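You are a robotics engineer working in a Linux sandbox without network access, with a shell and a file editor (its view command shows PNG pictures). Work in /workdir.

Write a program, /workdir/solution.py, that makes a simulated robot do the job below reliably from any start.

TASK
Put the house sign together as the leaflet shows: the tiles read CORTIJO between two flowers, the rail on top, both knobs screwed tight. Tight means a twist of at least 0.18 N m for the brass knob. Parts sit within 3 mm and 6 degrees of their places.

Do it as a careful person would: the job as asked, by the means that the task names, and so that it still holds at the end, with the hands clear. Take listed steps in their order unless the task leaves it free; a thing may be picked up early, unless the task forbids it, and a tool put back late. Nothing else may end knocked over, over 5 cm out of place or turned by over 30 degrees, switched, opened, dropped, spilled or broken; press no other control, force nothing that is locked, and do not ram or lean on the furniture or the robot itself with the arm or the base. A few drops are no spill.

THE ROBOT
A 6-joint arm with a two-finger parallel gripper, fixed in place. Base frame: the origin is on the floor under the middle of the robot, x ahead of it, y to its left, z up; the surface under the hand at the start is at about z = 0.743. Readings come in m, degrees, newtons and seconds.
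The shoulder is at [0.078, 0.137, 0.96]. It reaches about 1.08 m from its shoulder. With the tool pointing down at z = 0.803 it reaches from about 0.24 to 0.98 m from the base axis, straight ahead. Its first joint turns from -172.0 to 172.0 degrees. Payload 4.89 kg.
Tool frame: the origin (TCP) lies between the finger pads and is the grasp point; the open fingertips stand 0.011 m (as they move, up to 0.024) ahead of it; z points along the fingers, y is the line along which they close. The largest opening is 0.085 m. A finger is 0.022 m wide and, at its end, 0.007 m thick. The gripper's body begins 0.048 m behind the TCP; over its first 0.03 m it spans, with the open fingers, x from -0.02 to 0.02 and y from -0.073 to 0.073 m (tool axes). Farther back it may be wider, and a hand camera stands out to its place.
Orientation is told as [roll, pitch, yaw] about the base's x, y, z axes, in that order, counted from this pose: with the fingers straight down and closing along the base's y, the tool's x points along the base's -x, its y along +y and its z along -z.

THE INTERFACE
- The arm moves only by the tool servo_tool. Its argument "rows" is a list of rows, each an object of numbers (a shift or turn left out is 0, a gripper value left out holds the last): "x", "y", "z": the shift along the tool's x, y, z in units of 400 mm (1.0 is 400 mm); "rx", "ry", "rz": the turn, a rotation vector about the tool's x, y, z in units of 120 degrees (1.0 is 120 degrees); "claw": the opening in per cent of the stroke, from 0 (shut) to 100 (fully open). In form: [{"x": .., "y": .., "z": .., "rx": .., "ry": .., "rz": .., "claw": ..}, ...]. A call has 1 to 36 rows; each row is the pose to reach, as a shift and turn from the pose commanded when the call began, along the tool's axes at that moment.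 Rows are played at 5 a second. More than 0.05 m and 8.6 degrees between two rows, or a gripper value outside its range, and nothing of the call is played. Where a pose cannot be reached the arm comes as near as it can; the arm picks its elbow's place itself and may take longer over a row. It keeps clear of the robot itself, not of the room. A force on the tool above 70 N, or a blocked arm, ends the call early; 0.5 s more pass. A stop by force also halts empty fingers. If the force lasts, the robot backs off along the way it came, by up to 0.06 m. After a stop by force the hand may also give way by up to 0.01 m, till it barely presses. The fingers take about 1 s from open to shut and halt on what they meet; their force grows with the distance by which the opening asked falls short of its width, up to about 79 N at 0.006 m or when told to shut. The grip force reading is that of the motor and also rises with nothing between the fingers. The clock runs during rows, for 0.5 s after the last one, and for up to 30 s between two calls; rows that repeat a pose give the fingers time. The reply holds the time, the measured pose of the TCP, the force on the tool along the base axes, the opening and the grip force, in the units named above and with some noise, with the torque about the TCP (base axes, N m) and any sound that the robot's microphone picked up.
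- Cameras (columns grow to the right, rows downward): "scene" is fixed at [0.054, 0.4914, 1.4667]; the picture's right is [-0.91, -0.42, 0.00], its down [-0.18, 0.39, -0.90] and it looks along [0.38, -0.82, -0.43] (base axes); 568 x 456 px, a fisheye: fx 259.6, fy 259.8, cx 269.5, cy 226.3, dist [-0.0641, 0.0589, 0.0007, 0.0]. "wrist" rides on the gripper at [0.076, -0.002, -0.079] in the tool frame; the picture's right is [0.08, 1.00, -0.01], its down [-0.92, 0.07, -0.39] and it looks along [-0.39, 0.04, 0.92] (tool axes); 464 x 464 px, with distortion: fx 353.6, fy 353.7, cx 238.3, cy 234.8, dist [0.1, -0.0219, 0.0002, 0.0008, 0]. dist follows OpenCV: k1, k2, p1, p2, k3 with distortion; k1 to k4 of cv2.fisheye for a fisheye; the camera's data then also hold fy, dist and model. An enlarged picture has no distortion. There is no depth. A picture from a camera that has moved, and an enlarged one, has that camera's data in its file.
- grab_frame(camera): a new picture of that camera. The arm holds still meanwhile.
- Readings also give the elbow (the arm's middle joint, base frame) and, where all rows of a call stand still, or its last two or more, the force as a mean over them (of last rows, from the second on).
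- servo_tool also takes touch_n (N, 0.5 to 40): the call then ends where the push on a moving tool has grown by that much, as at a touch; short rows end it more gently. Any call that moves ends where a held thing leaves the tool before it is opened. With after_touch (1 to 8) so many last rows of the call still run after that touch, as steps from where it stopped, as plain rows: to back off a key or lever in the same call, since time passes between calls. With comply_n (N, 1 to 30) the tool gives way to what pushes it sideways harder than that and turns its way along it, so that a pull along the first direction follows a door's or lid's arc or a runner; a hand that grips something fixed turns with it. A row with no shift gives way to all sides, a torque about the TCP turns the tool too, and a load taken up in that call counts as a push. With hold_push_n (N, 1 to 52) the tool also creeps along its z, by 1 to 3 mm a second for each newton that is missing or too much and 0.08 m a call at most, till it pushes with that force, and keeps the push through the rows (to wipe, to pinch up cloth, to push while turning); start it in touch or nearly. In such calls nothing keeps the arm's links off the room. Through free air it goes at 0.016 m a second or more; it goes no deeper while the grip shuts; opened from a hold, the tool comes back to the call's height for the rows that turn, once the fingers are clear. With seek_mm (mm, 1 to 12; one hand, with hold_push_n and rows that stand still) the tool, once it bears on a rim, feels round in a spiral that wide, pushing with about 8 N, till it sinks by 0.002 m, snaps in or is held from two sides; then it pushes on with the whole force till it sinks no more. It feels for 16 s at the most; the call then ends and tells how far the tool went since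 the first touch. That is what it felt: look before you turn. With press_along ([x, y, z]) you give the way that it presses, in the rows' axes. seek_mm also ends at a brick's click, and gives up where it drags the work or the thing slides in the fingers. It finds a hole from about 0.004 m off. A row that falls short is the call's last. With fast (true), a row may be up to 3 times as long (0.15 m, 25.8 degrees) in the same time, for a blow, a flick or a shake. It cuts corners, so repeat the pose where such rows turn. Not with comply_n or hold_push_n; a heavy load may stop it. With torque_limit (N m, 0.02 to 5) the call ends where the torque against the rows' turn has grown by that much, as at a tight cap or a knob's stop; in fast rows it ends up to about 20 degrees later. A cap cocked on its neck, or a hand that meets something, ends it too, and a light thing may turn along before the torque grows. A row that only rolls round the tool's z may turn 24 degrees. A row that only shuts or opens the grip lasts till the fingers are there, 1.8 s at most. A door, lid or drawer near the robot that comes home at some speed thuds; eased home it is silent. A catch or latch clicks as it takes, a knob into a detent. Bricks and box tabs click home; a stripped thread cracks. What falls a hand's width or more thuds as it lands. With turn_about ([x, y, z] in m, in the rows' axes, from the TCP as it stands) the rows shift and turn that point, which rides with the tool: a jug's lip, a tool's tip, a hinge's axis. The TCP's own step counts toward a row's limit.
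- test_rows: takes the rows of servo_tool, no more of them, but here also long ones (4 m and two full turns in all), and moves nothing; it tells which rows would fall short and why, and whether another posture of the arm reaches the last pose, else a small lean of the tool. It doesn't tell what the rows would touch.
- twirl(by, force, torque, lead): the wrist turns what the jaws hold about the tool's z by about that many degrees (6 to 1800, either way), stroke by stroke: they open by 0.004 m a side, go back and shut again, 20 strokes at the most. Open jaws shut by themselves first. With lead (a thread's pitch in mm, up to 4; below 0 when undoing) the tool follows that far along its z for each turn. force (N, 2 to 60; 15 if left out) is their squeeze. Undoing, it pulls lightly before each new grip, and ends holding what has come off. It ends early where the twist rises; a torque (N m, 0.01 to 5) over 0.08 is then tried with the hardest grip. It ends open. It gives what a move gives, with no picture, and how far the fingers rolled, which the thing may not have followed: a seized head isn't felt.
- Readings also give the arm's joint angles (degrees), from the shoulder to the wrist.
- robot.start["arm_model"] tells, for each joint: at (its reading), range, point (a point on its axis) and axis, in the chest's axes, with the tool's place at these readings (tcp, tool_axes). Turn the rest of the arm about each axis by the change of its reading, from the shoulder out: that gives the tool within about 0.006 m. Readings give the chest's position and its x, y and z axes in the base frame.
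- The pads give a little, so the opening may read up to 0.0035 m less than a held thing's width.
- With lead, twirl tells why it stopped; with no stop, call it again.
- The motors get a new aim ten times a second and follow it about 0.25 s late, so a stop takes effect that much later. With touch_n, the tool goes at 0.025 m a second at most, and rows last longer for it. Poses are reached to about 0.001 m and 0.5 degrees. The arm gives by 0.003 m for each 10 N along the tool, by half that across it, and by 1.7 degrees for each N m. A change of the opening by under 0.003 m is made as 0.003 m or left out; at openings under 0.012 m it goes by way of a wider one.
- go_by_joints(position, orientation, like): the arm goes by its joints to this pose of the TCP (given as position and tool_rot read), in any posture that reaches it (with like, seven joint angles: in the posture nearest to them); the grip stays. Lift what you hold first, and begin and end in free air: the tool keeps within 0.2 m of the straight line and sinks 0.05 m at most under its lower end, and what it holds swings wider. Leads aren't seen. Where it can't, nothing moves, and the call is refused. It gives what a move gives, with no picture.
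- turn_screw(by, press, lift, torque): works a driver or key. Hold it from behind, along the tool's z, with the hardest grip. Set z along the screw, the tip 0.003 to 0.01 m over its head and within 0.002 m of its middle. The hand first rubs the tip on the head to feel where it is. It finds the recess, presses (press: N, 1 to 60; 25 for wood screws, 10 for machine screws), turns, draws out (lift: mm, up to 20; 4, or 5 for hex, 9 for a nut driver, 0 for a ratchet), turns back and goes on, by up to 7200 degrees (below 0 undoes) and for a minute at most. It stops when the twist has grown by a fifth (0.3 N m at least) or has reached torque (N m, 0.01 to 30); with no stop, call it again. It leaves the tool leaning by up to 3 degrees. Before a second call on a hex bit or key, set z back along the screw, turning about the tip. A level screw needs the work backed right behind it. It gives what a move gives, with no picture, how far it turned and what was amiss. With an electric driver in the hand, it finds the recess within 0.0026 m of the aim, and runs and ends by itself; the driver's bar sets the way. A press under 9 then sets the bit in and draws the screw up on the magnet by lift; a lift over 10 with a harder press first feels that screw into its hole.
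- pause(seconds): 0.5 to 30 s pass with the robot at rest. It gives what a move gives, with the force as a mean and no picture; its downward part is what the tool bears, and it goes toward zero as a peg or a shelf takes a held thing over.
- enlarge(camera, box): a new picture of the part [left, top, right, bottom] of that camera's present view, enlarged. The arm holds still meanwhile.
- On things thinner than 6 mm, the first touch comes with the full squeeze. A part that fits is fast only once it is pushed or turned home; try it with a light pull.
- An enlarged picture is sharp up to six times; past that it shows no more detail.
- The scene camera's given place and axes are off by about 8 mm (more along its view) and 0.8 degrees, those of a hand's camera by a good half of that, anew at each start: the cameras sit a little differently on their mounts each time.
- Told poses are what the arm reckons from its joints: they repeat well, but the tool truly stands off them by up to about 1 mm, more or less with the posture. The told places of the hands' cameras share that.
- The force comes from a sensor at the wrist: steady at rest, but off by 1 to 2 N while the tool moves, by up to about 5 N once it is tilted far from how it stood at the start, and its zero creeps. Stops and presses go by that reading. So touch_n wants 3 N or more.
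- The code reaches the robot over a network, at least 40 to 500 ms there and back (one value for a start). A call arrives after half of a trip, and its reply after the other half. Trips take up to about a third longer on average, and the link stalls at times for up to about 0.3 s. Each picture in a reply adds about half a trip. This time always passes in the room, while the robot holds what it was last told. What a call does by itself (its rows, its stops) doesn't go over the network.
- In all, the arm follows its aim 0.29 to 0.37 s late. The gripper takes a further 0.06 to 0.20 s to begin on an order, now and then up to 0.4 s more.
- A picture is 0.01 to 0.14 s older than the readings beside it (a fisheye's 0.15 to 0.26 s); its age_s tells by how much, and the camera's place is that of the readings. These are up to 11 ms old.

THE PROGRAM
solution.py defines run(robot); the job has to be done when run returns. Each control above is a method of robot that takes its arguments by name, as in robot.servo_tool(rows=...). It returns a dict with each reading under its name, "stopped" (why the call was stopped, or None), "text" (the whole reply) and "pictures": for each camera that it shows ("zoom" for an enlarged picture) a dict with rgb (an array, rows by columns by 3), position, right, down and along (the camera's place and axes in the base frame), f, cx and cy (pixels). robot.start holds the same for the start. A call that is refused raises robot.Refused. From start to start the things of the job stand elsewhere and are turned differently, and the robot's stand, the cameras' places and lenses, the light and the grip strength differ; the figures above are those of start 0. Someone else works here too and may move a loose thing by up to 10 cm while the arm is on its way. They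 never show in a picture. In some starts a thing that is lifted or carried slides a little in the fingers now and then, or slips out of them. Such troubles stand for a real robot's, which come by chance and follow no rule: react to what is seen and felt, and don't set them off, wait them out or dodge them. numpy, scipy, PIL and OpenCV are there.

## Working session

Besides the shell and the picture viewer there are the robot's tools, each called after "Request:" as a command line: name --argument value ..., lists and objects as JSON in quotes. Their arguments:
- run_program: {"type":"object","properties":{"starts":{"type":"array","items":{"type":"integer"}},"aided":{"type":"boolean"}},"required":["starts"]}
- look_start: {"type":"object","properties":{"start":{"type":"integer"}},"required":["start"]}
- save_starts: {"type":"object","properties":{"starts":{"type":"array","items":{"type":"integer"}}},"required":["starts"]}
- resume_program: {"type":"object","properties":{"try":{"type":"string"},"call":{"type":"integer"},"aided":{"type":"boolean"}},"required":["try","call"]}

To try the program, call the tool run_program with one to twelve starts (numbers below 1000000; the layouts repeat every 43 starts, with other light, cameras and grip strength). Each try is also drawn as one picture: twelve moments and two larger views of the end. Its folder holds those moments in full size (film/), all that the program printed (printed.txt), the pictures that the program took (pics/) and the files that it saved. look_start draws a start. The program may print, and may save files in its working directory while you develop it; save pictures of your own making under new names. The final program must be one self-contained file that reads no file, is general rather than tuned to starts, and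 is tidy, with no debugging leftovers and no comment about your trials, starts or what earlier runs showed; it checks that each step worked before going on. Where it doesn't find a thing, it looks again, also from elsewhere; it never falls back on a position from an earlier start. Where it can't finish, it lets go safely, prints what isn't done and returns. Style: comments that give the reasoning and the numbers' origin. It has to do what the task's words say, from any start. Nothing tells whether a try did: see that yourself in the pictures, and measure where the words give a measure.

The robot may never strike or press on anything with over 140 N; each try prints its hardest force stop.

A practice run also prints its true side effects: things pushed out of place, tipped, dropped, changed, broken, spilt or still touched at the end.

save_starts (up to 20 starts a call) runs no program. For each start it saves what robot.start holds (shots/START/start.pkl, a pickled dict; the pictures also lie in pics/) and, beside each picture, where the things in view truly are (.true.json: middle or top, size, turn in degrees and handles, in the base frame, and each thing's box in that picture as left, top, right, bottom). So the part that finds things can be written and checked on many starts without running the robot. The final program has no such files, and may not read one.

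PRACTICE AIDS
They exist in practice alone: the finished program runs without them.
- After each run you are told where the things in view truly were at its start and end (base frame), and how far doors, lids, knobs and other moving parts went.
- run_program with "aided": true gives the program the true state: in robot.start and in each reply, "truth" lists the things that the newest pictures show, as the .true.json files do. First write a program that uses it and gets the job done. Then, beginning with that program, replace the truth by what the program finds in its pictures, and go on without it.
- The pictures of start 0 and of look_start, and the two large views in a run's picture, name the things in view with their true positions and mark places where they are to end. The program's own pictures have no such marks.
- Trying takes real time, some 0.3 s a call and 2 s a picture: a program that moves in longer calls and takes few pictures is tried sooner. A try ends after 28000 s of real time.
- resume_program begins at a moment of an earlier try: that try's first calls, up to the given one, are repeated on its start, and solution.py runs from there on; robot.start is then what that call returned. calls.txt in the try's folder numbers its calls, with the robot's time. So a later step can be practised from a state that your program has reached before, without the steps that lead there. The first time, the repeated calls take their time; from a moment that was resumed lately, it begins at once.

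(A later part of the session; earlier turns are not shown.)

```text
  lower [-1.  -0.3 -0.1] stopped in row 18: the force on the tool changed by as much as was asked; the commanded pose now lies on the row's line, as far along as the tool got
  accept T [-1.7 -0.3  0.8] [ 0.  -0.7 -0. ] 0.86
Trouble with tile 5 (T): the T doesn't sit right.
  measure rail [0.2 0.2 0. ] [ 0.    0.   -0.08] m 0.96
  enter 78 rail [0.322  0.6696 0.7428] yaw 148.2 up 1.00 m 0.96 | true top rail [ 0.  -0.4] yaw -32.0 tilt 0 z 0.735
  enter 83 flower [0.2728 0.5915 0.741 ] yaw -47.7 up 1.00 m 0.85 | true flower tile [-0.2 -0.5] yaw -47.0 tilt 0 z 0.741
  enter 101 knob [0.7494 0.4018 0.735 ] yaw 0.0 up 1.00 m 0.80 | true brass knob [0.4 0.8] yaw -37.0 tilt 0 z 0.735
  enter 103 knob [0.7766 0.3464 0.735 ] yaw 0.0 up 1.00 m 0.80 | true brass knob [0.6 0.4] yaw -22.0 tilt 0 z 0.735
  enter 105 O [0.5877 0.3366 0.7402] yaw 116.4 up 1.00 m 0.89 | true letter o tile [-0.3 -0.4] yaw 117.0 tilt 0 z 0.741
  enter 105 J [0.5488 0.3711 0.7402] yaw 116.3 up 1.00 m 0.87 | true letter j tile [-0.2  0.1] yaw 117.0 tilt 0 z 0.741
  enter 105 I [0.626  0.2581 0.7403] yaw 116.1 up 1.00 m 0.88 | true letter i tile [-0.   0.1] yaw 116.0 tilt 0 z 0.741
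Trouble with tile 5 (T): not found: T.
Trouble with tile 5 (T): not found: T.
Trouble with tile 5 (T): not found: T.
Not done: tile 5 (T), tile 6 (I), tile 7 (J), tile 8 (O), tile 9 (flower), the rail, starting the left knob, tightening the left knob, starting the right knob, tightening the right knob, the last check of the tiles.
real 897 pics 261 calls 389

start 0: the program ran to its end; ended at 923 s after 450 calls; force stops 0; side effects: none; picture: runs/018_start0/film.png
truly, at the start (base frame, m): iron sign frame middle [0.695, 0.316, 0.791], turned 26.0 degrees; flower tile middle [0.683, 0.171, 0.781], turned -71.0 degrees; letter c tile middle [0.722, 0.548, 0.781], turned -96.0 degrees; letter o tile middle [0.73, 0.037, 0.781], turned -70.0 degrees; letter r tile middle [0.727, 0.594, 0.781], turned -97.0 degrees; letter t tile middle [0.718, 0.501, 0.781], turned -96.0 degrees; letter i tile middle [0.713, 0.454, 0.781], turned 83.0 degrees; letter j tile middle [0.714, 0.082, 0.781], turned 109.0 degrees; letter o tile middle [0.699, 0.127, 0.781], turned 110.0 degrees; flower tile middle [0.732, 0.641, 0.781], turned -99.0 degrees; top rail middle [0.845, 0.659, 0.75], turned -109.0 degrees; brass knob middle [0.888, 0.087, 0.761], turned -105.0 degrees; brass knob middle [0.929, -0.025, 0.761], turned -81.0 degrees; short tile holder middle [0.706, 0.104, 0.752], turned -71.0 degrees; pantry light switch middle [0.422, -0.27, 1.184], turned to 10.0 degrees (shut -10.0, open 10.0)
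truly, at the end (base frame, m): iron sign frame middle [0.694, 0.315, 0.791], turned 26.0 degrees; flower tile middle [0.566, 0.252, 0.788], turned 26.0 degrees; letter c tile middle [0.598, 0.268, 0.788], turned 26.0 degrees; letter o tile middle [0.79, 0.363, 0.788], turned 26.0 degrees; letter r tile middle [0.662, 0.299, 0.788], turned 26.0 degrees; letter t tile middle [0.694, 0.315, 0.788], turned 26.0 degrees; letter i tile middle [0.726, 0.331, 0.788], turned 26.0 degrees; letter j tile middle [0.757, 0.347, 0.788], turned 26.0 degrees; letter o tile middle [0.629, 0.284, 0.788], turned 26.0 degrees; flower tile middle [0.822, 0.379, 0.788], turned 26.0 degrees; top rail middle [0.695, 0.316, 0.819], turned -154.0 degrees; brass knob middle [0.54, 0.24, 0.843], turned -119.0 degrees; brass knob middle [0.848, 0.391, 0.843], turned -93.0 degrees; short tile holder middle [0.706, 0.104, 0.752], turned -71.0 degrees
truly, parts that move: pantry light switch turns from -10 (shut) to 10 (open) degrees: 10 at the start, 10 to 10 on the way, 10 at the end
 grew by the amount asked; the commanded pose is now the measured one
  twists [0.26 0.36 0.4 ] 0.01
  gap [-0.5  0.6  0.4] 0.78
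Knob tightened to 0.36 N m.
== starting the right knob call 347 pic 88 t 733.7 real 530
  measure frame [-0.8  0.7  0. ] [0.   0.   0.07] m 0.89
  picked knob x0 g9 d8 t0 l0 look [-0.3  0.2  0. ] [0. 0. 0.] m 0.95 w -0.0
  hold [ 0.4 -0.  -0.3] [ 0.  -0.4 -0. ] 0.94 0.95 [-0.  0. -0.] TRUE [-1.2  0.7  0.5] tilt 1
  over [ 0.5 -0.4  0. ] 0.88
  lower [ 0.3 -0.3 -1.7] stopped in row 8: the force on the tool changed by as much as was asked; the commanded pose now lies on the row's line, as far along as the tool got
  turned 770.9 [0.8475, 0.3925, 0.8574] [-0.6, -0.2, -147.9] F [-4.2, -1.2, 3.8] T [-0.06, 0.0, 0.02] w 0.0264 78.8 
   [-0.5  0.1 -2.8] None
  pulled 773.9 [0.8475, 0.3926, 0.8574] [-0.5, -0.1, -147.7] F [-0.1, 0.6, 0.2] T [-0.08, 0.04, -0.01] w 0.0264 78.5 {'stopped in row 8': "the force on the tool changed by as much as was asked; the commanded pose now lies on the row's line, as far along as the tool got"}
   [-0.5  0.2 -2.8] stopped in row 8: the force on the tool changed by as much as was asked; the commanded pose now lies on the row's line, as far along as the tool got
== tightening the right knob call 369 pic 93 t 776.7 real 569
  measure frame [-0.4 -0.8  0. ] [ 0.    0.   -0.01] m 0.93
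   ! 380 802.7 [0.8472, 0.3927, 0.8533] 0.0264 {'stopped in row 1': 'the held thing left the tool; the commanded pose is now the measured one'}
   ! 381 804.6 [0.8474, 0.3929, 0.8529] 0.0261 {'stopped in row 6': 'the held thing left the tool; the commanded pose is now the measured one'}
  stroke -78.3 0.0261 5.7 [0.5 1.  0.7] [-0.09  0.04  0.01] stopped in row 6: the held thing left the tool; the commanded pose is now the measured one
  stroke 164.9 0.0261 7.1 [ 2.8  4.4 -0.2] [-0.06  0.05  0.02] None
  stroke 165.1 0.0264 21.0 [0.  0.8 0.4] [-0.07  0.02  0.02] None
  stroke 165.0 0.0264 8.9 [0.4 0.9 0.3] [-0.05  0.09  0.02] None
  stroke 164.8 0.0261 7.7 [-0.3  2.   0.3] [-0.15  0.01  0.02] None
  stroke -33.3 0.0264 21.1 [-0.2  0.6  0.3] [-0.1  -0.01 -0.13] stopped in row 11: the torque grew by the amount asked; the commanded pose is now the measured one
  twists [0.22 0.28 0.3  0.3  0.42 0.49] 0.0
  gap [-0.2 -0.4  0.5] 0.83
Knob tightened to 0.42 N m.
== the last check of the tiles call 426 pic 97 t 894.7 real 665
  measure frame [-1.   0.4  0. ] [ 0.    0.   -0.19] m 0.94
The sign is put together.
real 682 pics 109 calls 341

start 13: the program ran to its end; ended at 934 s after 409 calls; force stops 0; side effects: none; picture: runs/018_start13/film.png
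truly, at the start (base frame, m): iron sign frame middle [0.88, 0.132, 0.79], turned -89.0 degrees; flower tile middle [0.622, -0.006, 0.78], turned 62.0 degrees; letter c tile middle [0.662, 0.317, 0.781], turned -68.0 degrees; letter o tile middle [0.679, 0.273, 0.781], turned 112.0 degrees; letter r tile middle [0.609, 0.388, 0.781], turned -73.0 degrees; letter t tile middle [0.579, -0.086, 0.78], turned 59.0 degrees; letter i tile middle [0.6, -0.046, 0.78], turned 62.0 degrees; letter j tile middle [0.643, 0.034, 0.78], turned 62.0 degrees; letter o tile middle [0.644, 0.36, 0.781], turned 112.0 degrees; flower tile middle [0.609, 0.446, 0.781], turned 112.0 degrees; top rail middle [0.805, 0.471, 0.75], turned -90.0 degrees; brass knob middle [0.837, -0.087, 0.76], turned -114.0 degrees; brass knob middle [0.83, -0.132, 0.756], turned 72.0 degrees; kitchen light switch middle [0.536, -0.394, 1.184], turned to 10.0 degrees (shut -10.0, open 10.0); pantry light switch middle [0.406, -0.394, 1.184], turned to 10.0 degrees (shut -10.0, open 10.0); short tile holder middle [0.611, -0.026, 0.75], turned -118.0 degrees
truly, at the end (base frame, m): iron sign frame middle [0.88, 0.132, 0.79], turned -89.0 degrees; letter c tile middle [0.877, 0.238, 0.787], turned -89.0 degrees; letter o tile middle [0.878, 0.203, 0.787], turned -89.0 degrees; letter r tile middle [0.879, 0.167, 0.787], turned -89.0 degrees; letter t tile middle [0.88, 0.132, 0.787], turned -89.0 degrees; letter i tile middle [0.88, 0.096, 0.787], turned -89.0 degrees; letter j tile middle [0.881, 0.06, 0.787], turned -89.0 degrees; letter o tile middle [0.882, 0.026, 0.787], turned -89.0 degrees; flower tile middle [0.876, 0.273, 0.787], turned -89.0 degrees; top rail middle [0.879, 0.131, 0.818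], turned -89.0 degrees; long tile holder middle [0.644, 0.36, 0.751], turned -68.0 degrees
truly, parts that move: kitchen light switch turns from -10 (shut) to 10 (open) degrees: 10 at the start, 10 to 10 on the way, 10 at the end; pantry light switch turns from -10 (shut) to 10 (open) degrees: 10 at the start, 10 to 10 on the way, 10 at the end
  picked O x0 g7 d9 t0 l0 look [ 0.4 -0.2  0. ] [0.   0.   0.02] m 0.92 w 0.5
  hold [-0.1 -0.   0.1] [0.  0.4 0. ] 0.83 0.89 [-0.  -0.2 -0. ] TRUE [-0.5  0.  -0.6] tilt 0
  over [-0.   0.1  0. ] 0.92
  lower [-0.8  0.2  0.2] stopped in row 18: the force on the tool changed by as much as was asked; the commanded pose now lies on the row's line, as far along as the tool got
  accept O [-1.2  0.1  0.1] [0.  0.1 0. ] 0.93
== tile 9 (flower) call 210 pic 67 t 493.4 real 328
  picked flower x0 g7 d9 t0 l0 look [ 0.6 -0.2  0. ] [ 0.    0.   -0.15] m 0.86 w 0.5
  hold [-0.5 -0.   0.5] [0.  0.1 0. ] 0.86 0.89 [-0.  -0.5  0. ] TRUE [-0.8  0.3 -0.1] tilt 0
  over [-0.  -0.2  0. ] 0.88
  lower [ 0.1 -0.4  0.3] None
  accept flower [-0.8 -0.2  0.1] [ 0. -0.  0.] 0.94
== the rail call 227 pic 71 t 533.2 real 352
  measure frame [-0.3  0.2  0. ] [ 0.    0.   -0.01] m 0.92
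  measure rail [ 0.3 -0.1  0. ] [0.   0.   0.01] m 0.94
  picked rail x0 g8 d6 t0 l0 look [ 0.  -0.5  0. ] [0. 0. 0.] m 0.89 w -0.1
  hold [-0.  -0.  -0.6] [ 0.   0.1 -0. ] 0.95 0.96 [-0.  -0.1 -0. ] TRUE [-0.1  0.1 -0.2] tilt 0
  over [0.  0.1 0. ] 0.95
  lower [-0.  -0.4 -0.3] stopped in row 15: the force on the tool changed by as much as was asked; the commanded pose now lies on the row's line, as far along as the tool got
  accept rail [ 0.3 -0.   3.1] [-0.   0.3 -0. ] 0.81
Trouble with the rail: the rail doesn't sit right.
  measure frame [0.4 2.3 0. ] [0.   0.   0.17] m 0.72
  measure rail [-0.6 -2.9 -0. ] [-0.   -0.    0.14] m 0.84
  picked rail x0 g8 d6 t0 l0 look [0.  0.2 0. ] [0. 0. 0.] m 0.90 w -0.1
  hold [ 0.  -0.  -2.3] [ 0. -1. -0.] 0.71 0.81 [ 0. -0.  0.] TRUE [ 0.3  0.3 -3. ] tilt 0 SLIP
  over [0.  0.1 0. ] 0.93
  lower [-0.5  0.5  3. ] stopped in row 15: the force on the tool changed by as much as was asked; the commanded pose now lies on the row's line, as far along as the tool got
  accept rail [-0.6 -0.   2.3] [-0.   0.2  0. ] 0.84
Trouble with the rail: the rail doesn't sit right.
  enter 94 knob [ 0.8371 -0.0867  0.743 ] yaw 0.0 up 1.00 m 0.82 | true brass knob [0.1 0.3] yaw -114.0 tilt 0 z 0.743
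Trouble with the rail: there is no place for the camera to look from.
Trouble with the rail: there is no place for the camera to look from.
Trouble with the rail: there is no place for the camera to look from.
Not done: the rail, starting the left knob, tightening the left knob, starting the right knob, tightening the right knob, the last check of the tiles.
real 559 pics 148 calls 261

start 16: the program ran to its end; ended at 1250 s after 579 calls; force stops 0; side effects: none; picture: runs/018_start16/film.png
truly, at the start (base frame, m): iron sign frame middle [0.875, 0.461, 0.779], turned 86.0 degrees; flower tile middle [0.616, 0.159, 0.77], turned 108.0 degrees; letter c tile middle [0.639, 0.607, 0.771], turned 76.0 degrees; letter o tile middle [0.63, 0.116, 0.77], turned 106.0 degrees; letter r tile middle [0.643, 0.073, 0.77], turned 108.0 degrees; letter t tile middle [0.656, 0.567, 0.771], turned 82.0 degrees; letter i tile middle [0.649, 0.665, 0.771], turned 73.0 degrees; letter j tile middle [0.643, 0.472, 0.771], turned -97.0 degrees; letter o tile middle [0.65, 0.524, 0.771], turned 82.0 degrees; flower tile middle [0.602, 0.202, 0.77], turned -74.0 degrees; top rail middle [0.728, 0.607, 0.741], turned -94.0 degrees; brass knob middle [0.784, 0.172, 0.751], turned -104.0 degrees; brass knob middle [0.717, 0.017, 0.747], turned -157.0 degrees; short tile holder middle [0.623, 0.138, 0.742], turned -72.0 degrees
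truly, at the end (base frame, m): iron sign frame middle [0.748, 0.363, 0.779], turned 72.0 degrees; flower tile middle [0.789, 0.49, 0.777], turned 72.0 degrees; letter c tile middle [0.718, 0.268, 0.777], turned 72.0 degrees; letter o tile middle [0.729, 0.3, 0.777], turned 72.0 degrees; letter r tile middle [0.739, 0.331, 0.777], turned 73.0 degrees; letter t tile middle [0.749, 0.363, 0.777], turned 73.0 degrees; letter i tile middle [0.759, 0.395, 0.777], turned 72.0 degrees; letter j tile middle [0.769, 0.427, 0.777], turned 72.0 degrees; letter o tile middle [0.779, 0.458, 0.777], turned 72.0 degrees; flower tile middle [0.708, 0.236, 0.777], turned 72.0 degrees; top rail middle [0.749, 0.364, 0.806], turned -108.0 degrees; brass knob middle [0.784, 0.172, 0.751], turned -104.0 degrees; brass knob middle [0.717, 0.017, 0.747], turned -157.0 degrees; long tile holder middle [0.657, 0.567, 0.743], turned -99.0 degrees; short tile holder middle [0.623, 0.138, 0.742], turned -72.0 degrees
 0.14] m 0.95 w 0.4
  hold [0.1 0.  1.1] [-0.   0.7 -0. ] 0.79 0.87 [-0.  0.  0.] TRUE [ 0.3 -0.  -0. ] tilt 1
  over [0. 1. 0.] 0.88
  lower [-0.4 -0.2 -0.2] None
  accept O [-0.1  1.  -0.2] [-0.  -0.2  0. ] 0.97
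== tile 9 (flower) call 243 pic 73 t 541.5 real 349
  picked flower x0 g7 d9 t0 l0 look [-0.3  0.4  0. ] [ 0.    0.   -0.61] m 0.94 w 0.4
  hold [ 0.2 -0.   1.1] [ 0.   0.7 -0. ] 0.89 0.95 [ 0.   0.1 -0. ] TRUE [0.2 0.2 0.2] tilt 0
  over [-0.   0.9  0. ] 0.92
  lower [-0.3  0.2  0.2] stopped in row 17: the force on the tool changed by as much as was asked; the commanded pose now lies on the row's line, as far along as the tool got
  accept flower [-0.1  0.9  0.9] [-0.  -0.4 -0. ] 0.95
== the rail call 262 pic 77 t 588.7 real 374
  measure frame [0.4 0.4 0. ] [0.   0.   0.21] m 0.96
  measure rail [0.1 0.  0. ] [ 0.    0.   -0.11] m 0.96
  picked rail x0 g8 d6 t0 l0 look [0.  0.1 0. ] [0. 0. 0.] m 0.89 w -0.2
   ! 279 623.1 [0.7272, 0.6079, 0.8729] 0.0 {'stopped in row 4': 'the held thing left the tool; the commanded pose is now the measured one'}
Trouble with the rail: a move ended early: stopped in row 4: the held thing left the tool; the commanded pose is now the measured one.
  measure rail [ 0.1 -0.1  0. ] [ 0.    0.   -0.04] m 0.96
  enter 89 rail [0.7287 0.6084 0.7423] yaw 85.4 up 1.00 m 0.96 | true top rail [0.7 0.4] yaw -95.0 tilt 0 z 0.735
  measure frame [0.1 0.1 0. ] [ 0.    0.   -0.02] m 0.95
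  measure rail [-0.4  0.2  0. ] [ 0.    0.   -0.01] m 0.97
  picked rail x0 g8 d6 t0 l0 look [0. 0. 0.] [0. 0. 0.] m 0.92 w 0.3
  hold [ 0.   0.  -0.6] [0.  0.7 0. ] 0.94 0.95 [-0.   0.3  0. ] TRUE [-0.3 -0.1  0.4] tilt 0
  over [0.  0.2 0. ] 0.96
  lower [ 0.3 -0.5 -0.2] stopped in row 15: the force on the tool changed by as much as was asked; the commanded pose now lies on the row's line, as far along as the tool got
  accept rail [0.5 0.  3.5] [ 0.  -0.1 -0. ] 0.87
Trouble with the rail: the rail doesn't sit right.
  enter 128 knob [0.7843 0.1724 0.7348] yaw 0.0 up 1.00 m 0.86 | true brass knob [0.3 0.4] yaw -104.0 tilt 0 z 0.735
  enter 130 knob [0.7014 0.014  0.7472] yaw 11.1 up 0.00 m 0.90 | true brass knob [-3.9 -0.7] yaw -157.0 tilt 90 z 0.735
Trouble with the rail: not found: rail.
Trouble with the rail: not found: rail.
Trouble with the rail: not found: rail.
Not done: the rail, starting the left knob, tightening the left knob, starting the right knob, tightening the right knob, the last check of the tiles.
real 724 pics 219 calls 360

start 36: the program ran to its end; ended at 1033 s after 573 calls; force stops 0; side effects: none; picture: runs/018_start36/film.png
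truly, at the start (base frame, m): iron sign frame middle [0.717, 0.245, 0.778], turned -13.0 degrees; flower tile middle [0.782, 0.572, 0.77], turned -96.0 degrees; letter c tile middle [0.616, 0.044, 0.77], turned -109.0 degrees; letter o tile middle [0.775, 0.489, 0.77], turned 86.0 degrees; letter r tile middle [0.779, 0.531, 0.77], turned -92.0 degrees; letter t tile middle [0.669, 0.114, 0.77], turned 64.0 degrees; letter i tile middle [0.772, 0.448, 0.77], turned 88.0 degrees; letter j tile middle [0.686, 0.153, 0.77], turned 67.0 degrees; letter o tile middle [0.769, 0.406, 0.77], turned 86.0 degrees; flower tile middle [0.652, 0.074, 0.77], turned 64.0 degrees; top rail middle [0.93, 0.578, 0.742], turned -97.0 degrees; brass knob middle [0.94, 0.097, 0.751], turned -93.0 degrees; brass knob middle [0.797, 0.101, 0.748], turned 161.0 degrees; short tile holder middle [0.66, 0.094, 0.743], turned -113.0 degrees
truly, at the end (base frame, m): iron sign frame middle [0.716, 0.245, 0.778], turned -13.0 degrees; flower tile middle [0.84, 0.216, 0.775], turned -13.0 degrees; letter c tile middle [0.624, 0.267, 0.775], turned -13.0 degrees; letter o tile middle [0.809, 0.223, 0.775], turned -13.0 degrees; letter r tile middle [0.686, 0.252, 0.775], turned -13.0 degrees; letter t tile middle [0.717, 0.245, 0.775], turned -13.0 degrees; letter i tile middle [0.748, 0.238, 0.775], turned -13.0 degrees; letter j tile middle [0.778, 0.23, 0.775], turned -13.0 degrees; letter o tile middle [0.655, 0.259, 0.775], turned -13.0 degrees; flower tile middle [0.594, 0.274, 0.775], turned -13.0 degrees; top rail middle [0.717, 0.245, 0.803], turned 167.0 degrees; brass knob middle [0.568, 0.28, 0.825], turned -51.0 degrees; brass knob middle [0.864, 0.21, 0.825], turned 81.0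 degrees; short tile holder middle [0.66, 0.094, 0.743], turned -113.0 degrees
.  -9.7  0. ] 0.65 0.68 [ 0.  -1.2  0. ] TRUE [-1.  -0.7 -0.2] tilt 0
  lower [0.  0.2 0.9] stopped in row 13: the force on the tool changed by as much as was asked; the commanded pose now lies on the row's line, as far along as the tool got
  picked knob x0 g9 d8 t0 l0 look [-0.8  0.7  0. ] [0. 0. 0.] m 0.95 w -0.1
  hold [-0.6  0.   0.2] [0.  0.3 0. ] 0.88 0.92 [ 0.  -0.5  0. ] TRUE [-0.9  0.1  0. ] tilt 0
  over [ 0.5 -0.1  0. ] 0.93
  lower [ 0.9  0.9 -0.5] stopped in row 8: the force on the tool changed by as much as was asked; the commanded pose now lies on the row's line, as far along as the tool got
  turned 816.5 [0.8665, 0.2088, 0.8388] [0.0, -0.1, -159.8] F [-4.1, -1.7, 4.3] T [-0.02, -0.1, 0.0] w 0.0234 32.5 
   [-0.9 -0.9 -1.4] None
  pulled 819.5 [0.8667, 0.2092, 0.8388] [0.0, 0.0, -159.5] F [-0.4, 1.0, -0.4] T [0.02, -0.08, -0.03] w 0.0234 32.4 {'stopped in row 8': "the force on the tool changed by as much as was asked; the commanded pose now lies on the row's line, as far along as the tool got"}
   [-0.7 -0.5 -1.4] stopped in row 8: the force on the tool changed by as much as was asked; the commanded pose now lies on the row's line, as far along as the tool got
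== tightening the right knob call 414 pic 104 t 822.2 real 648
  measure frame [ 0.1 -0.4  0. ] [ 0.    0.   -0.07] m 0.96
  stroke 165.0 0.0231 3.7 [-0.2 -0.5  0.7] [-0.05 -0.05 -0.03] None
  stroke 165.4 0.0231 3.2 [-0.9  1.   0.8] [-0.13 -0.1  -0.03] None
  stroke 165.0 0.0231 18.7 [-1.3  0.   1. ] [ 0.   -0.14 -0.02] None
  stroke 165.4 0.0231 4.2 [-0.1 -0.6  0.9] [0.08 0.01 0.  ] None
  stroke 165.2 0.0231 31.9 [-0.4  0.9  1.2] [-0.11 -0.01  0.  ] None
  stroke -3.0 0.0231 17.6 [-2.4  0.7  0.5] [-0.11 -0.03 -0.07] stopped in row 13: the torque grew by the amount asked; the commanded pose is now the measured one
  twists [0.1  0.14 0.13 0.19 0.24 0.23 0.28 0.28 0.31 0.34 0.3  0.34 0.32 0.28 0.29 0.26 0.23 0.15 0.11 0.18 0.18 0.19 0.24 0.23 0.28 0.3  0.28 0.26 0.24 0.23 0.22 0.21 0.23 0.27 0.33 0.31 0.33 0.22 0.28
 0.25 0.23 0.21 0.21 0.17 0.21 0.22 0.23 0.27 0.29 0.29 0.23 0.24 0.23 0.22 0.24 0.22 0.25 0.28 0.3  0.35 0.31 0.29 0.29 0.29 0.26 0.24 0.22 0.18 0.19 0.2  0.21 0.24 0.31 0.3  0.28 0.3  0.26 0.24
 0.21 0.22 0.22 0.27 0.29 0.36 0.33] -0.01
  gap [-2.8 -0.7  0.1] 0.93
Knob tightened to 0.33 N m.
== the last check of the tiles call 549 pic 108 t 1007.9 real 855
  measure frame [-3.1  0.6  0. ] [ 0.    0.   -0.37] m 0.95
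The sign is put together.
real 870 pics 120 calls 453

start 21: the program ran to its end; ended at 1241 s after 584 calls; force stops 0; side effects: none; picture: runs/018_start21/film.png
truly, at the start (base frame, m): iron sign frame middle [0.754, 0.191, 0.786], turned -174.0 degrees; flower tile middle [0.846, 0.435, 0.777], turned -53.0 degrees; letter c tile middle [0.65, -0.062, 0.777], turned 64.0 degrees; letter o tile middle [0.924, 0.329, 0.777], turned -53.0 degrees; letter r tile middle [0.898, 0.364, 0.777], turned -53.0 degrees; letter t tile middle [0.67, -0.022, 0.777], turned -112.0 degrees; letter i tile middle [0.708, 0.058, 0.777], turned -116.0 degrees; letter j tile middle [0.689, 0.018, 0.777], turned 64.0 degrees; letter o tile middle [0.851, 0.389, 0.777], turned 128.0 degrees; flower tile middle [0.82, 0.47, 0.777], turned 127.0 degrees; top rail middle [0.99, 0.352, 0.748], turned -91.0 degrees; brass knob middle [0.825, -0.085, 0.757], turned -64.0 degrees; brass knob middle [0.937, -0.14, 0.757], turned -76.0 degrees; short tile holder middle [0.679, -0.002, 0.749], turned -116.0 degrees
truly, at the end (base frame, m): iron sign frame middle [0.754, 0.191, 0.786], turned -174.0 degrees; flower tile middle [0.886, 0.205, 0.783], turned -174.0 degrees; letter c tile middle [0.853, 0.202, 0.783], turned -174.0 degrees; letter o tile middle [0.82, 0.198, 0.783], turned -174.0 degrees; letter r tile middle [0.786, 0.195, 0.783], turned -174.0 degrees; letter t tile middle [0.753, 0.191, 0.783], turned -174.0 degrees; letter i tile middle [0.721, 0.188, 0.783], turned -174.0 degrees; letter j tile middle [0.687, 0.184, 0.783], turned -174.0 degrees; letter o tile middle [0.655, 0.181, 0.783], turned -174.0 degrees; flower tile middle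 [0.622, 0.177, 0.783], turned -174.0 degrees; top rail middle [0.755, 0.191, 0.812], turned 6.0 degrees; brass knob middle [0.937, -0.14, 0.757], turned -76.0 degrees
w 0.1
  hold [ 0.5 -0.   1.2] [-0.   0.6 -0. ] 0.94 0.98 [-0.   0.1 -0. ] TRUE [-0.1 -0.6  0.8] tilt 0
  over [-0.  -0.1  0. ] 0.88
  lower [ 0.8 -0.8  8.6] stopped in row 15: the force on the tool changed by as much as was asked; the commanded pose now lies on the row's line, as far along as the tool got
  lower [-1.  -0.5  8.5] stopped in row 15: the force on the tool changed by as much as was asked; the commanded pose now lies on the row's line, as far along as the tool got
  lower [-1.  -0.3 -0.3] stopped in row 18: the force on the tool changed by as much as was asked; the commanded pose now lies on the row's line, as far along as the tool got
  accept flower [-1.4 -0.1  0.1] [ 0.  -0.1  0. ] 0.97
== the rail call 283 pic 71 t 608.2 real 429
  measure frame [-0.5  0.1  0. ] [ 0.    0.   -0.02] m 0.92
  measure rail [-0.2 -0.3  0. ] [0.   0.   0.06] m 0.96
  picked rail x-15 g8 d6 t-36 l8 look [-0.   0.2  0. ] [0. 0. 0.] m 0.85 w 0.1
  hold [ 0.  -0.  -3.2] [ 0.   8.3 -0. ] 0.67 0.68 [-0.  -0.5  0. ] TRUE [-0.7 -0.3 -3. ] tilt 10 SLIP
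  over [-0.  -0.2  0. ] 0.96
  lower [-0.6 -0.3 -0.1] stopped in row 15: the force on the tool changed by as much as was asked; the commanded pose now lies on the row's line, as far along as the tool got
  accept rail [-0.  -0.   2.7] [-0.   0.3  0. ] 0.86
Trouble with the rail: the rail doesn't sit right.
  measure frame [-0.  -2.6  0. ] [0.   0.   0.12] m 0.67
  measure rail [-0.  -2.1 -0. ] [-0.   -0.    0.29] m 0.96
  picked rail x0 g8 d6 t0 l0 look [ 0.  -0.2  0. ] [0. 0. 0.] m 0.84 w -0.2
  hold [ 0.   0.  -2.1] [0. 1. 0.] 0.81 0.92 [ 0.   0.1 -0. ] TRUE [-0.7 -0.1 -2.8] tilt 0 SLIP
  over [-0.   0.2  0. ] 0.95
  lower [-0.7 -0.3  2.7] stopped in row 15: the force on the tool changed by as much as was asked; the commanded pose now lies on the row's line, as far along as the tool got
  accept rail [-1.  -0.   3.3] [-0.   0.2 -0. ] 0.84
Trouble with the rail: the rail doesn't sit right.
  enter 100 knob [ 0.9365 -0.1399  0.7407] yaw 0.0 up 1.00 m 0.79 | true brass knob [-0.5  0.1] yaw -76.0 tilt 0 z 0.741
  enter 102 knob [ 0.8256 -0.085   0.7407] yaw 0.0 up 1.00 m 0.74 | true brass knob [ 0.6 -0. ] yaw -64.0 tilt 0 z 0.741
Trouble with the rail: not found: rail.
Trouble with the rail: not found: rail.
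Trouble with the rail: not found: rail.
Not done: the rail, starting the left knob, tightening the left knob, starting the right knob, tightening the right knob, the last check of the tiles.
real 772 pics 205 calls 379

start 33: the program ran to its end; ended at 1222 s after 562 calls; force stops 0; side effects: none; picture: runs/018_start33/film.png
truly, at the start (base frame, m): iron sign frame middle [0.869, 0.214, 0.779], turned -105.0 degrees; flower tile middle [0.574, 0.144, 0.771], turned 57.0 degrees; letter c tile middle [0.522, 0.139, 0.771], turned 52.0 degrees; letter o tile middle [0.707, 0.519, 0.771], turned -147.0 degrees; letter r tile middle [0.776, 0.564, 0.771], turned -144.0 degrees; letter t tile middle [0.608, 0.23, 0.771], turned -126.0 degrees; letter i tile middle [0.584, 0.194, 0.771], turned -123.0 degrees; letter j tile middle [0.811, 0.587, 0.771], turned 35.0 degrees; letter o tile middle [0.742, 0.542, 0.771], turned 33.0 degrees; flower tile middle [0.672, 0.497, 0.771], turned 30.0 degrees; top rail middle [0.887, 0.59, 0.743], turned -100.0 degrees; brass knob middle [0.808, -0.11, 0.749], turned -81.0 degrees; kitchen light switch middle [0.458, -0.324, 1.178], turned to 10.0 degrees (shut -10.0, open 10.0); pantry light switch middle [0.329, -0.308, 1.178], turned to 10.0 degrees (shut -10.0, open 10.0)
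truly, at the end (base frame, m): iron sign frame middle [0.876, 0.207, 0.779], turned -113.0 degrees; flower tile middle [0.827, 0.091, 0.777], turned -113.0 degrees; letter c tile middle [0.914, 0.294, 0.777], turned -113.0 degrees; letter o tile middle [0.901, 0.265, 0.777], turned -113.0 degrees; letter r tile middle [0.889, 0.236, 0.777], turned -113.0 degrees; letter t tile middle [0.876, 0.207, 0.777], turned -113.0 degrees; letter i tile middle [0.864, 0.178, 0.777], turned -113.0 degrees; letter j tile middle [0.852, 0.15, 0.777], turned -113.0 degrees; letter o tile middle [0.84, 0.12, 0.777], turned -113.0 degrees; flower tile middle [0.926, 0.323, 0.777], turned -113.0 degrees; top rail middle [0.877, 0.207, 0.804], turned -113.0 degrees; brass knob middle [0.936, 0.346, 0.825], turned -97.0 degrees; brass knob middle [0.817, 0.068, 0.825], turned -154.0 degrees; short tile holder middle [0.572, 0.176, 0.745], turned -123.0 degrees
truly, parts that move: kitchen light switch turns from -10 (shut) to 10 (open) degrees: 10 at the start, 10 to 10 on the way, 10 at the end; pantry light switch turns from -10 (shut) to 10 (open) degrees: 10 at the start, 10 to 10 on the way, 10 at the end
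 [0.0004, -0.0033, 0.0]}
   [ 0.2 -2.6 -0.9] clock: 988.1
position: [0.8201, 0.0672, 0.8422]
tool_rot: [-0.3, 0.5, 155.0]
contact_force: [2.8, 2.2, 7.2]
mean force: [0.19, 0.12, 7.57]
torque: [-0.09, 0.03, -0.02]
gripper_width: 0.0232
grip_force: 53.3
joint angles: [-5.1, 44.8, 0.0, 72.2, 117.6, 89.9, -160.1]
elbow: [0.3589, -0.02, 1.2611]
joi
  turned 995.6 [0.8184, 0.0666, 0.8415] [0.0, 0.0, -169.9] F [0.6, 0.4, 3.4] T [0.12, 0.25, 0.02] w 0.0232 52.9 
   [-1.5 -3.2 -1.6] None
  pulled 998.8 [0.8186, 0.0665, 0.8415] [0.0, 0.1, -169.6] F [1.9, -0.3, -1.3] T [0.06, 0.13, 0.0] w 0.0232 52.4 {'stopped in row 7': "the force on the tool changed by as much as was asked; the commanded pose now lies on the row's line, as far along as the tool got"}
   [-1.3 -3.3 -1.6] stopped in row 7: the force on the tool changed by as much as was asked; the commanded pose now lies on the row's line, as far along as the tool got
== tightening the right knob call 448 pic 116 t 1001.8 real 723
  measure frame [4.6 0.8 0. ] [ 0.    0.   -0.25] m 0.88
  stroke 165.1 0.0232 3.0 [0.5 0.1 0.6] [-0.01  0.02  0.  ] None
  stroke 165.0 0.0232 4.7 [-0.1  0.3  0.4] [ 0.   -0.04  0.  ] None
  stroke 164.9 0.0232 15.7 [0.3 0.6 0.4] [-0.03  0.11 -0.02] None
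  stroke 165.1 0.0232 6.6 [0.8 0.3 0.1] [ 0.    0.08 -0.01] None
   ! 480 1083.4 [0.8189, 0.0674, 0.8382] 0.0232 {'stopped in row 2': 'the held thing left the tool; the commanded pose is now the measured one'}
  stroke -141.4 0.0232 11.0 [ 0.1 -0.2  0.3] [ 0.02  0.   -0.04] stopped in row 2: the held thing left the tool; the commanded pose is now the measured one
  stroke 164.9 0.0232 7.0 [0.8 0.6 0.3] [-0.08  0.1   0.  ] None
  stroke 22.1 0.0232 17.5 [-0.8  1.3  0.3] [-0.01  0.   -0.07] stopped in row 15: the torque grew by the amount asked; the commanded pose is now the measured one
  twists [0.06 0.1  0.12 0.21 0.31 0.25 0.35 0.31 0.45 0.14 0.32 0.26 0.33 0.11 0.4  0.43] -0.02
  gap [-0.8 -1.9  0.2] 0.93
Knob tightened to 0.40 N m.
== the last check of the tiles call 519 pic 120 t 1146.7 real 847
  measure frame [-0.6  2.5  0. ] [ 0.    0.   -1.22] m 0.48
Trouble with the last check of the tiles: the frame isn't where it was.
  measure frame [ 0.4 -0.1  0. ] [ 0.    0.   -0.06] m 0.91
  frame ('frame [0.8761 0.2072 0.7376] yaw -113.2 up 1.00 m 0.91 | true iron sign frame [0.1 0.2] yaw -113.0 tilt 0 z 0.737', 0.9399) table 0.7376
  measure frame [-0. -0.  0.] [0.   0.   0.07] m 0.94
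The sign is put together.
real 882 pics 141 calls 421

start 4: the program ran to its end; ended at 1109 s after 444 calls; force stops 0; side effects: none; picture: runs/018_start4/film.png
truly, at the start (base frame, m): iron sign frame middle [0.755, 0.326, 0.781], turned 160.0 degrees; flower tile middle [0.728, 0.109, 0.774], turned 96.0 degrees; letter c tile middle [0.643, 0.557, 0.773], turned -97.0 degrees; letter o tile middle [0.656, 0.489, 0.773], turned -101.0 degrees; letter r tile middle [0.737, 0.021, 0.774], turned 96.0 degrees; letter t tile middle [0.662, 0.529, 0.773], turned 82.0 degrees; letter i tile middle [0.7, 0.145, 0.774], turned -84.0 degrees; letter j tile middle [0.678, 0.65, 0.773], turned -100.0 degrees; letter o tile middle [0.733, 0.065, 0.774], turned -83.0 degrees; flower tile middle [0.673, 0.61, 0.773], turned 82.0 degrees; top rail middle [0.844, 0.584, 0.746], turned -126.0 degrees; brass knob middle [0.88, 0.172, 0.755], turned -91.0 degrees; brass knob middle [0.968, 0.064, 0.755], turned -97.0 degrees; short tile holder middle [0.731, 0.087, 0.748], turned -84.0 degrees
truly, at the end (base frame, m): iron sign frame middle [0.755, 0.327, 0.781], turned 159.0 degrees; letter c tile middle [0.841, 0.294, 0.779], turned 159.0 degrees; letter o tile middle [0.813, 0.304, 0.779], turned 159.0 degrees; letter r tile middle [0.784, 0.315, 0.779], turned 159.0 degrees; letter t tile middle [0.755, 0.327, 0.779], turned 159.0 degrees; letter i tile middle [0.726, 0.338, 0.779], turned 159.0 degrees; letter j tile middle [0.697, 0.349, 0.779], turned 159.0 degrees; letter o tile middle [0.668, 0.36, 0.779], turned 159.0 degrees; flower tile middle [0.639, 0.371, 0.779], turned 159.0 degrees; top rail middle [0.755, 0.327, 0.806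], turned -21.0 degrees; brass knob middle [0.894, 0.274, 0.827], turned -127.0 degrees; brass knob middle [0.616, 0.38, 0.827], turned -79.0 degrees; long tile holder middle [0.667, 0.569, 0.747], turned -98.0 degrees; short tile holder middle [0.731, 0.087, 0.748], turned -84.0 degrees
ded pose is now the measured one
  twists [0.13 0.13 0.15 0.15 0.25 0.24 0.31 0.3  0.35 0.4 ] -0.01
  gap [0.2 0.4 0.1] 0.95
Knob tightened to 0.35 N m.
== starting the right knob call 342 pic 87 t 868.3 real 589
  measure frame [0.2 0.3 0. ] [ 0.    0.   -0.02] m 0.96
  picked knob x0 g9 d8 t0 l0 look [-0.   0.4  0. ] [0. 0. 0.] m 0.97 w -0.1
  hold [-0.1  0.  -0.2] [-0.  -0.4 -0. ] 0.83 0.93 [ 0.  -0.1 -0. ] TRUE [-0.9 -0.  -0.2] tilt 0
  over [-0.1 -0.5  0. ] 0.96
  lower [ 0.6  0.  -1.7] stopped in row 8: the force on the tool changed by as much as was asked; the commanded pose now lies on the row's line, as far along as the tool got
  turned 916.1 [0.6148, 0.3776, 0.8417] [0.2, -0.2, -142.2] F [-2.8, -2.5, 4.6] T [-0.18, -0.04, 0.01] w 0.0229 59.0 
   [-0.2 -0.3 -2.5] None
  pulled 920.1 [0.6148, 0.3783, 0.8418] [0.1, 0.0, -142.1] F [1.0, 3.2, -1.3] T [-0.13, -0.03, -0.01] w 0.0229 58.7 {'stopped in row 9': "the force on the tool changed by as much as was asked; the commanded pose now lies on the row's line, as far along as the tool got"}
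   [-0.2  0.4 -2.4] stopped in row 9: the force on the tool changed by as much as was asked; the commanded pose now lies on the row's line, as far along as the tool got
== tightening the right knob call 364 pic 92 t 923.8 real 630
  measure frame [ 0.2 -0.7  0. ] [ 0.    0.   -0.35] m 0.96
  stroke 164.9 0.0229 5.0 [ 0.4  0.8 -0.3] [-0.14  0.01  0.02] None
   ! 381 968.8 [0.6163, 0.3788, 0.8391] 0.0229 {'stopped in row 1': 'the held thing left the tool; the commanded pose is now the measured one'}
  stroke -153.2 0.0229 3.9 [1.6 0.8 0. ] [-0.16  0.    0.02] stopped in row 1: the held thing left the tool; the commanded pose is now the measured one
  stroke 165.0 0.0229 5.5 [ 0.   0.9 -0.3] [-0.12  0.    0.01] None
  stroke 165.2 0.0229 16.0 [ 1.7 -1.3 -0.6] [-0.18 -0.06  0.03] None
  stroke 164.5 0.0229 6.6 [ 0.1  1.3 -0.2] [-0.26  0.02  0.03] None
   ! 400 1019.6 [0.615, 0.379, 0.8397] 0.0229 {'stopped in row 1': 'the held thing left the tool; the commanded pose is now the measured one'}
  stroke 75.7 0.0229 15.1 [ 0.4  1.4 -0.1] [-0.2  -0.01 -0.14] stopped in row 18: the torque grew by the amount asked; the commanded pose is now the measured one
  twists [0.3  0.33 0.27 0.4  0.43] 0.0
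  gap [-0.  -0.3  0. ] 0.94
Knob tightened to 0.40 N m.
== the last check of the tiles call 419 pic 96 t 1059.3 real 736
  measure frame [-0.  -0.3  0. ] [ 0.    0.   -0.05] m 0.95
The sign is put together.
real 759 pics 108 calls 336
```

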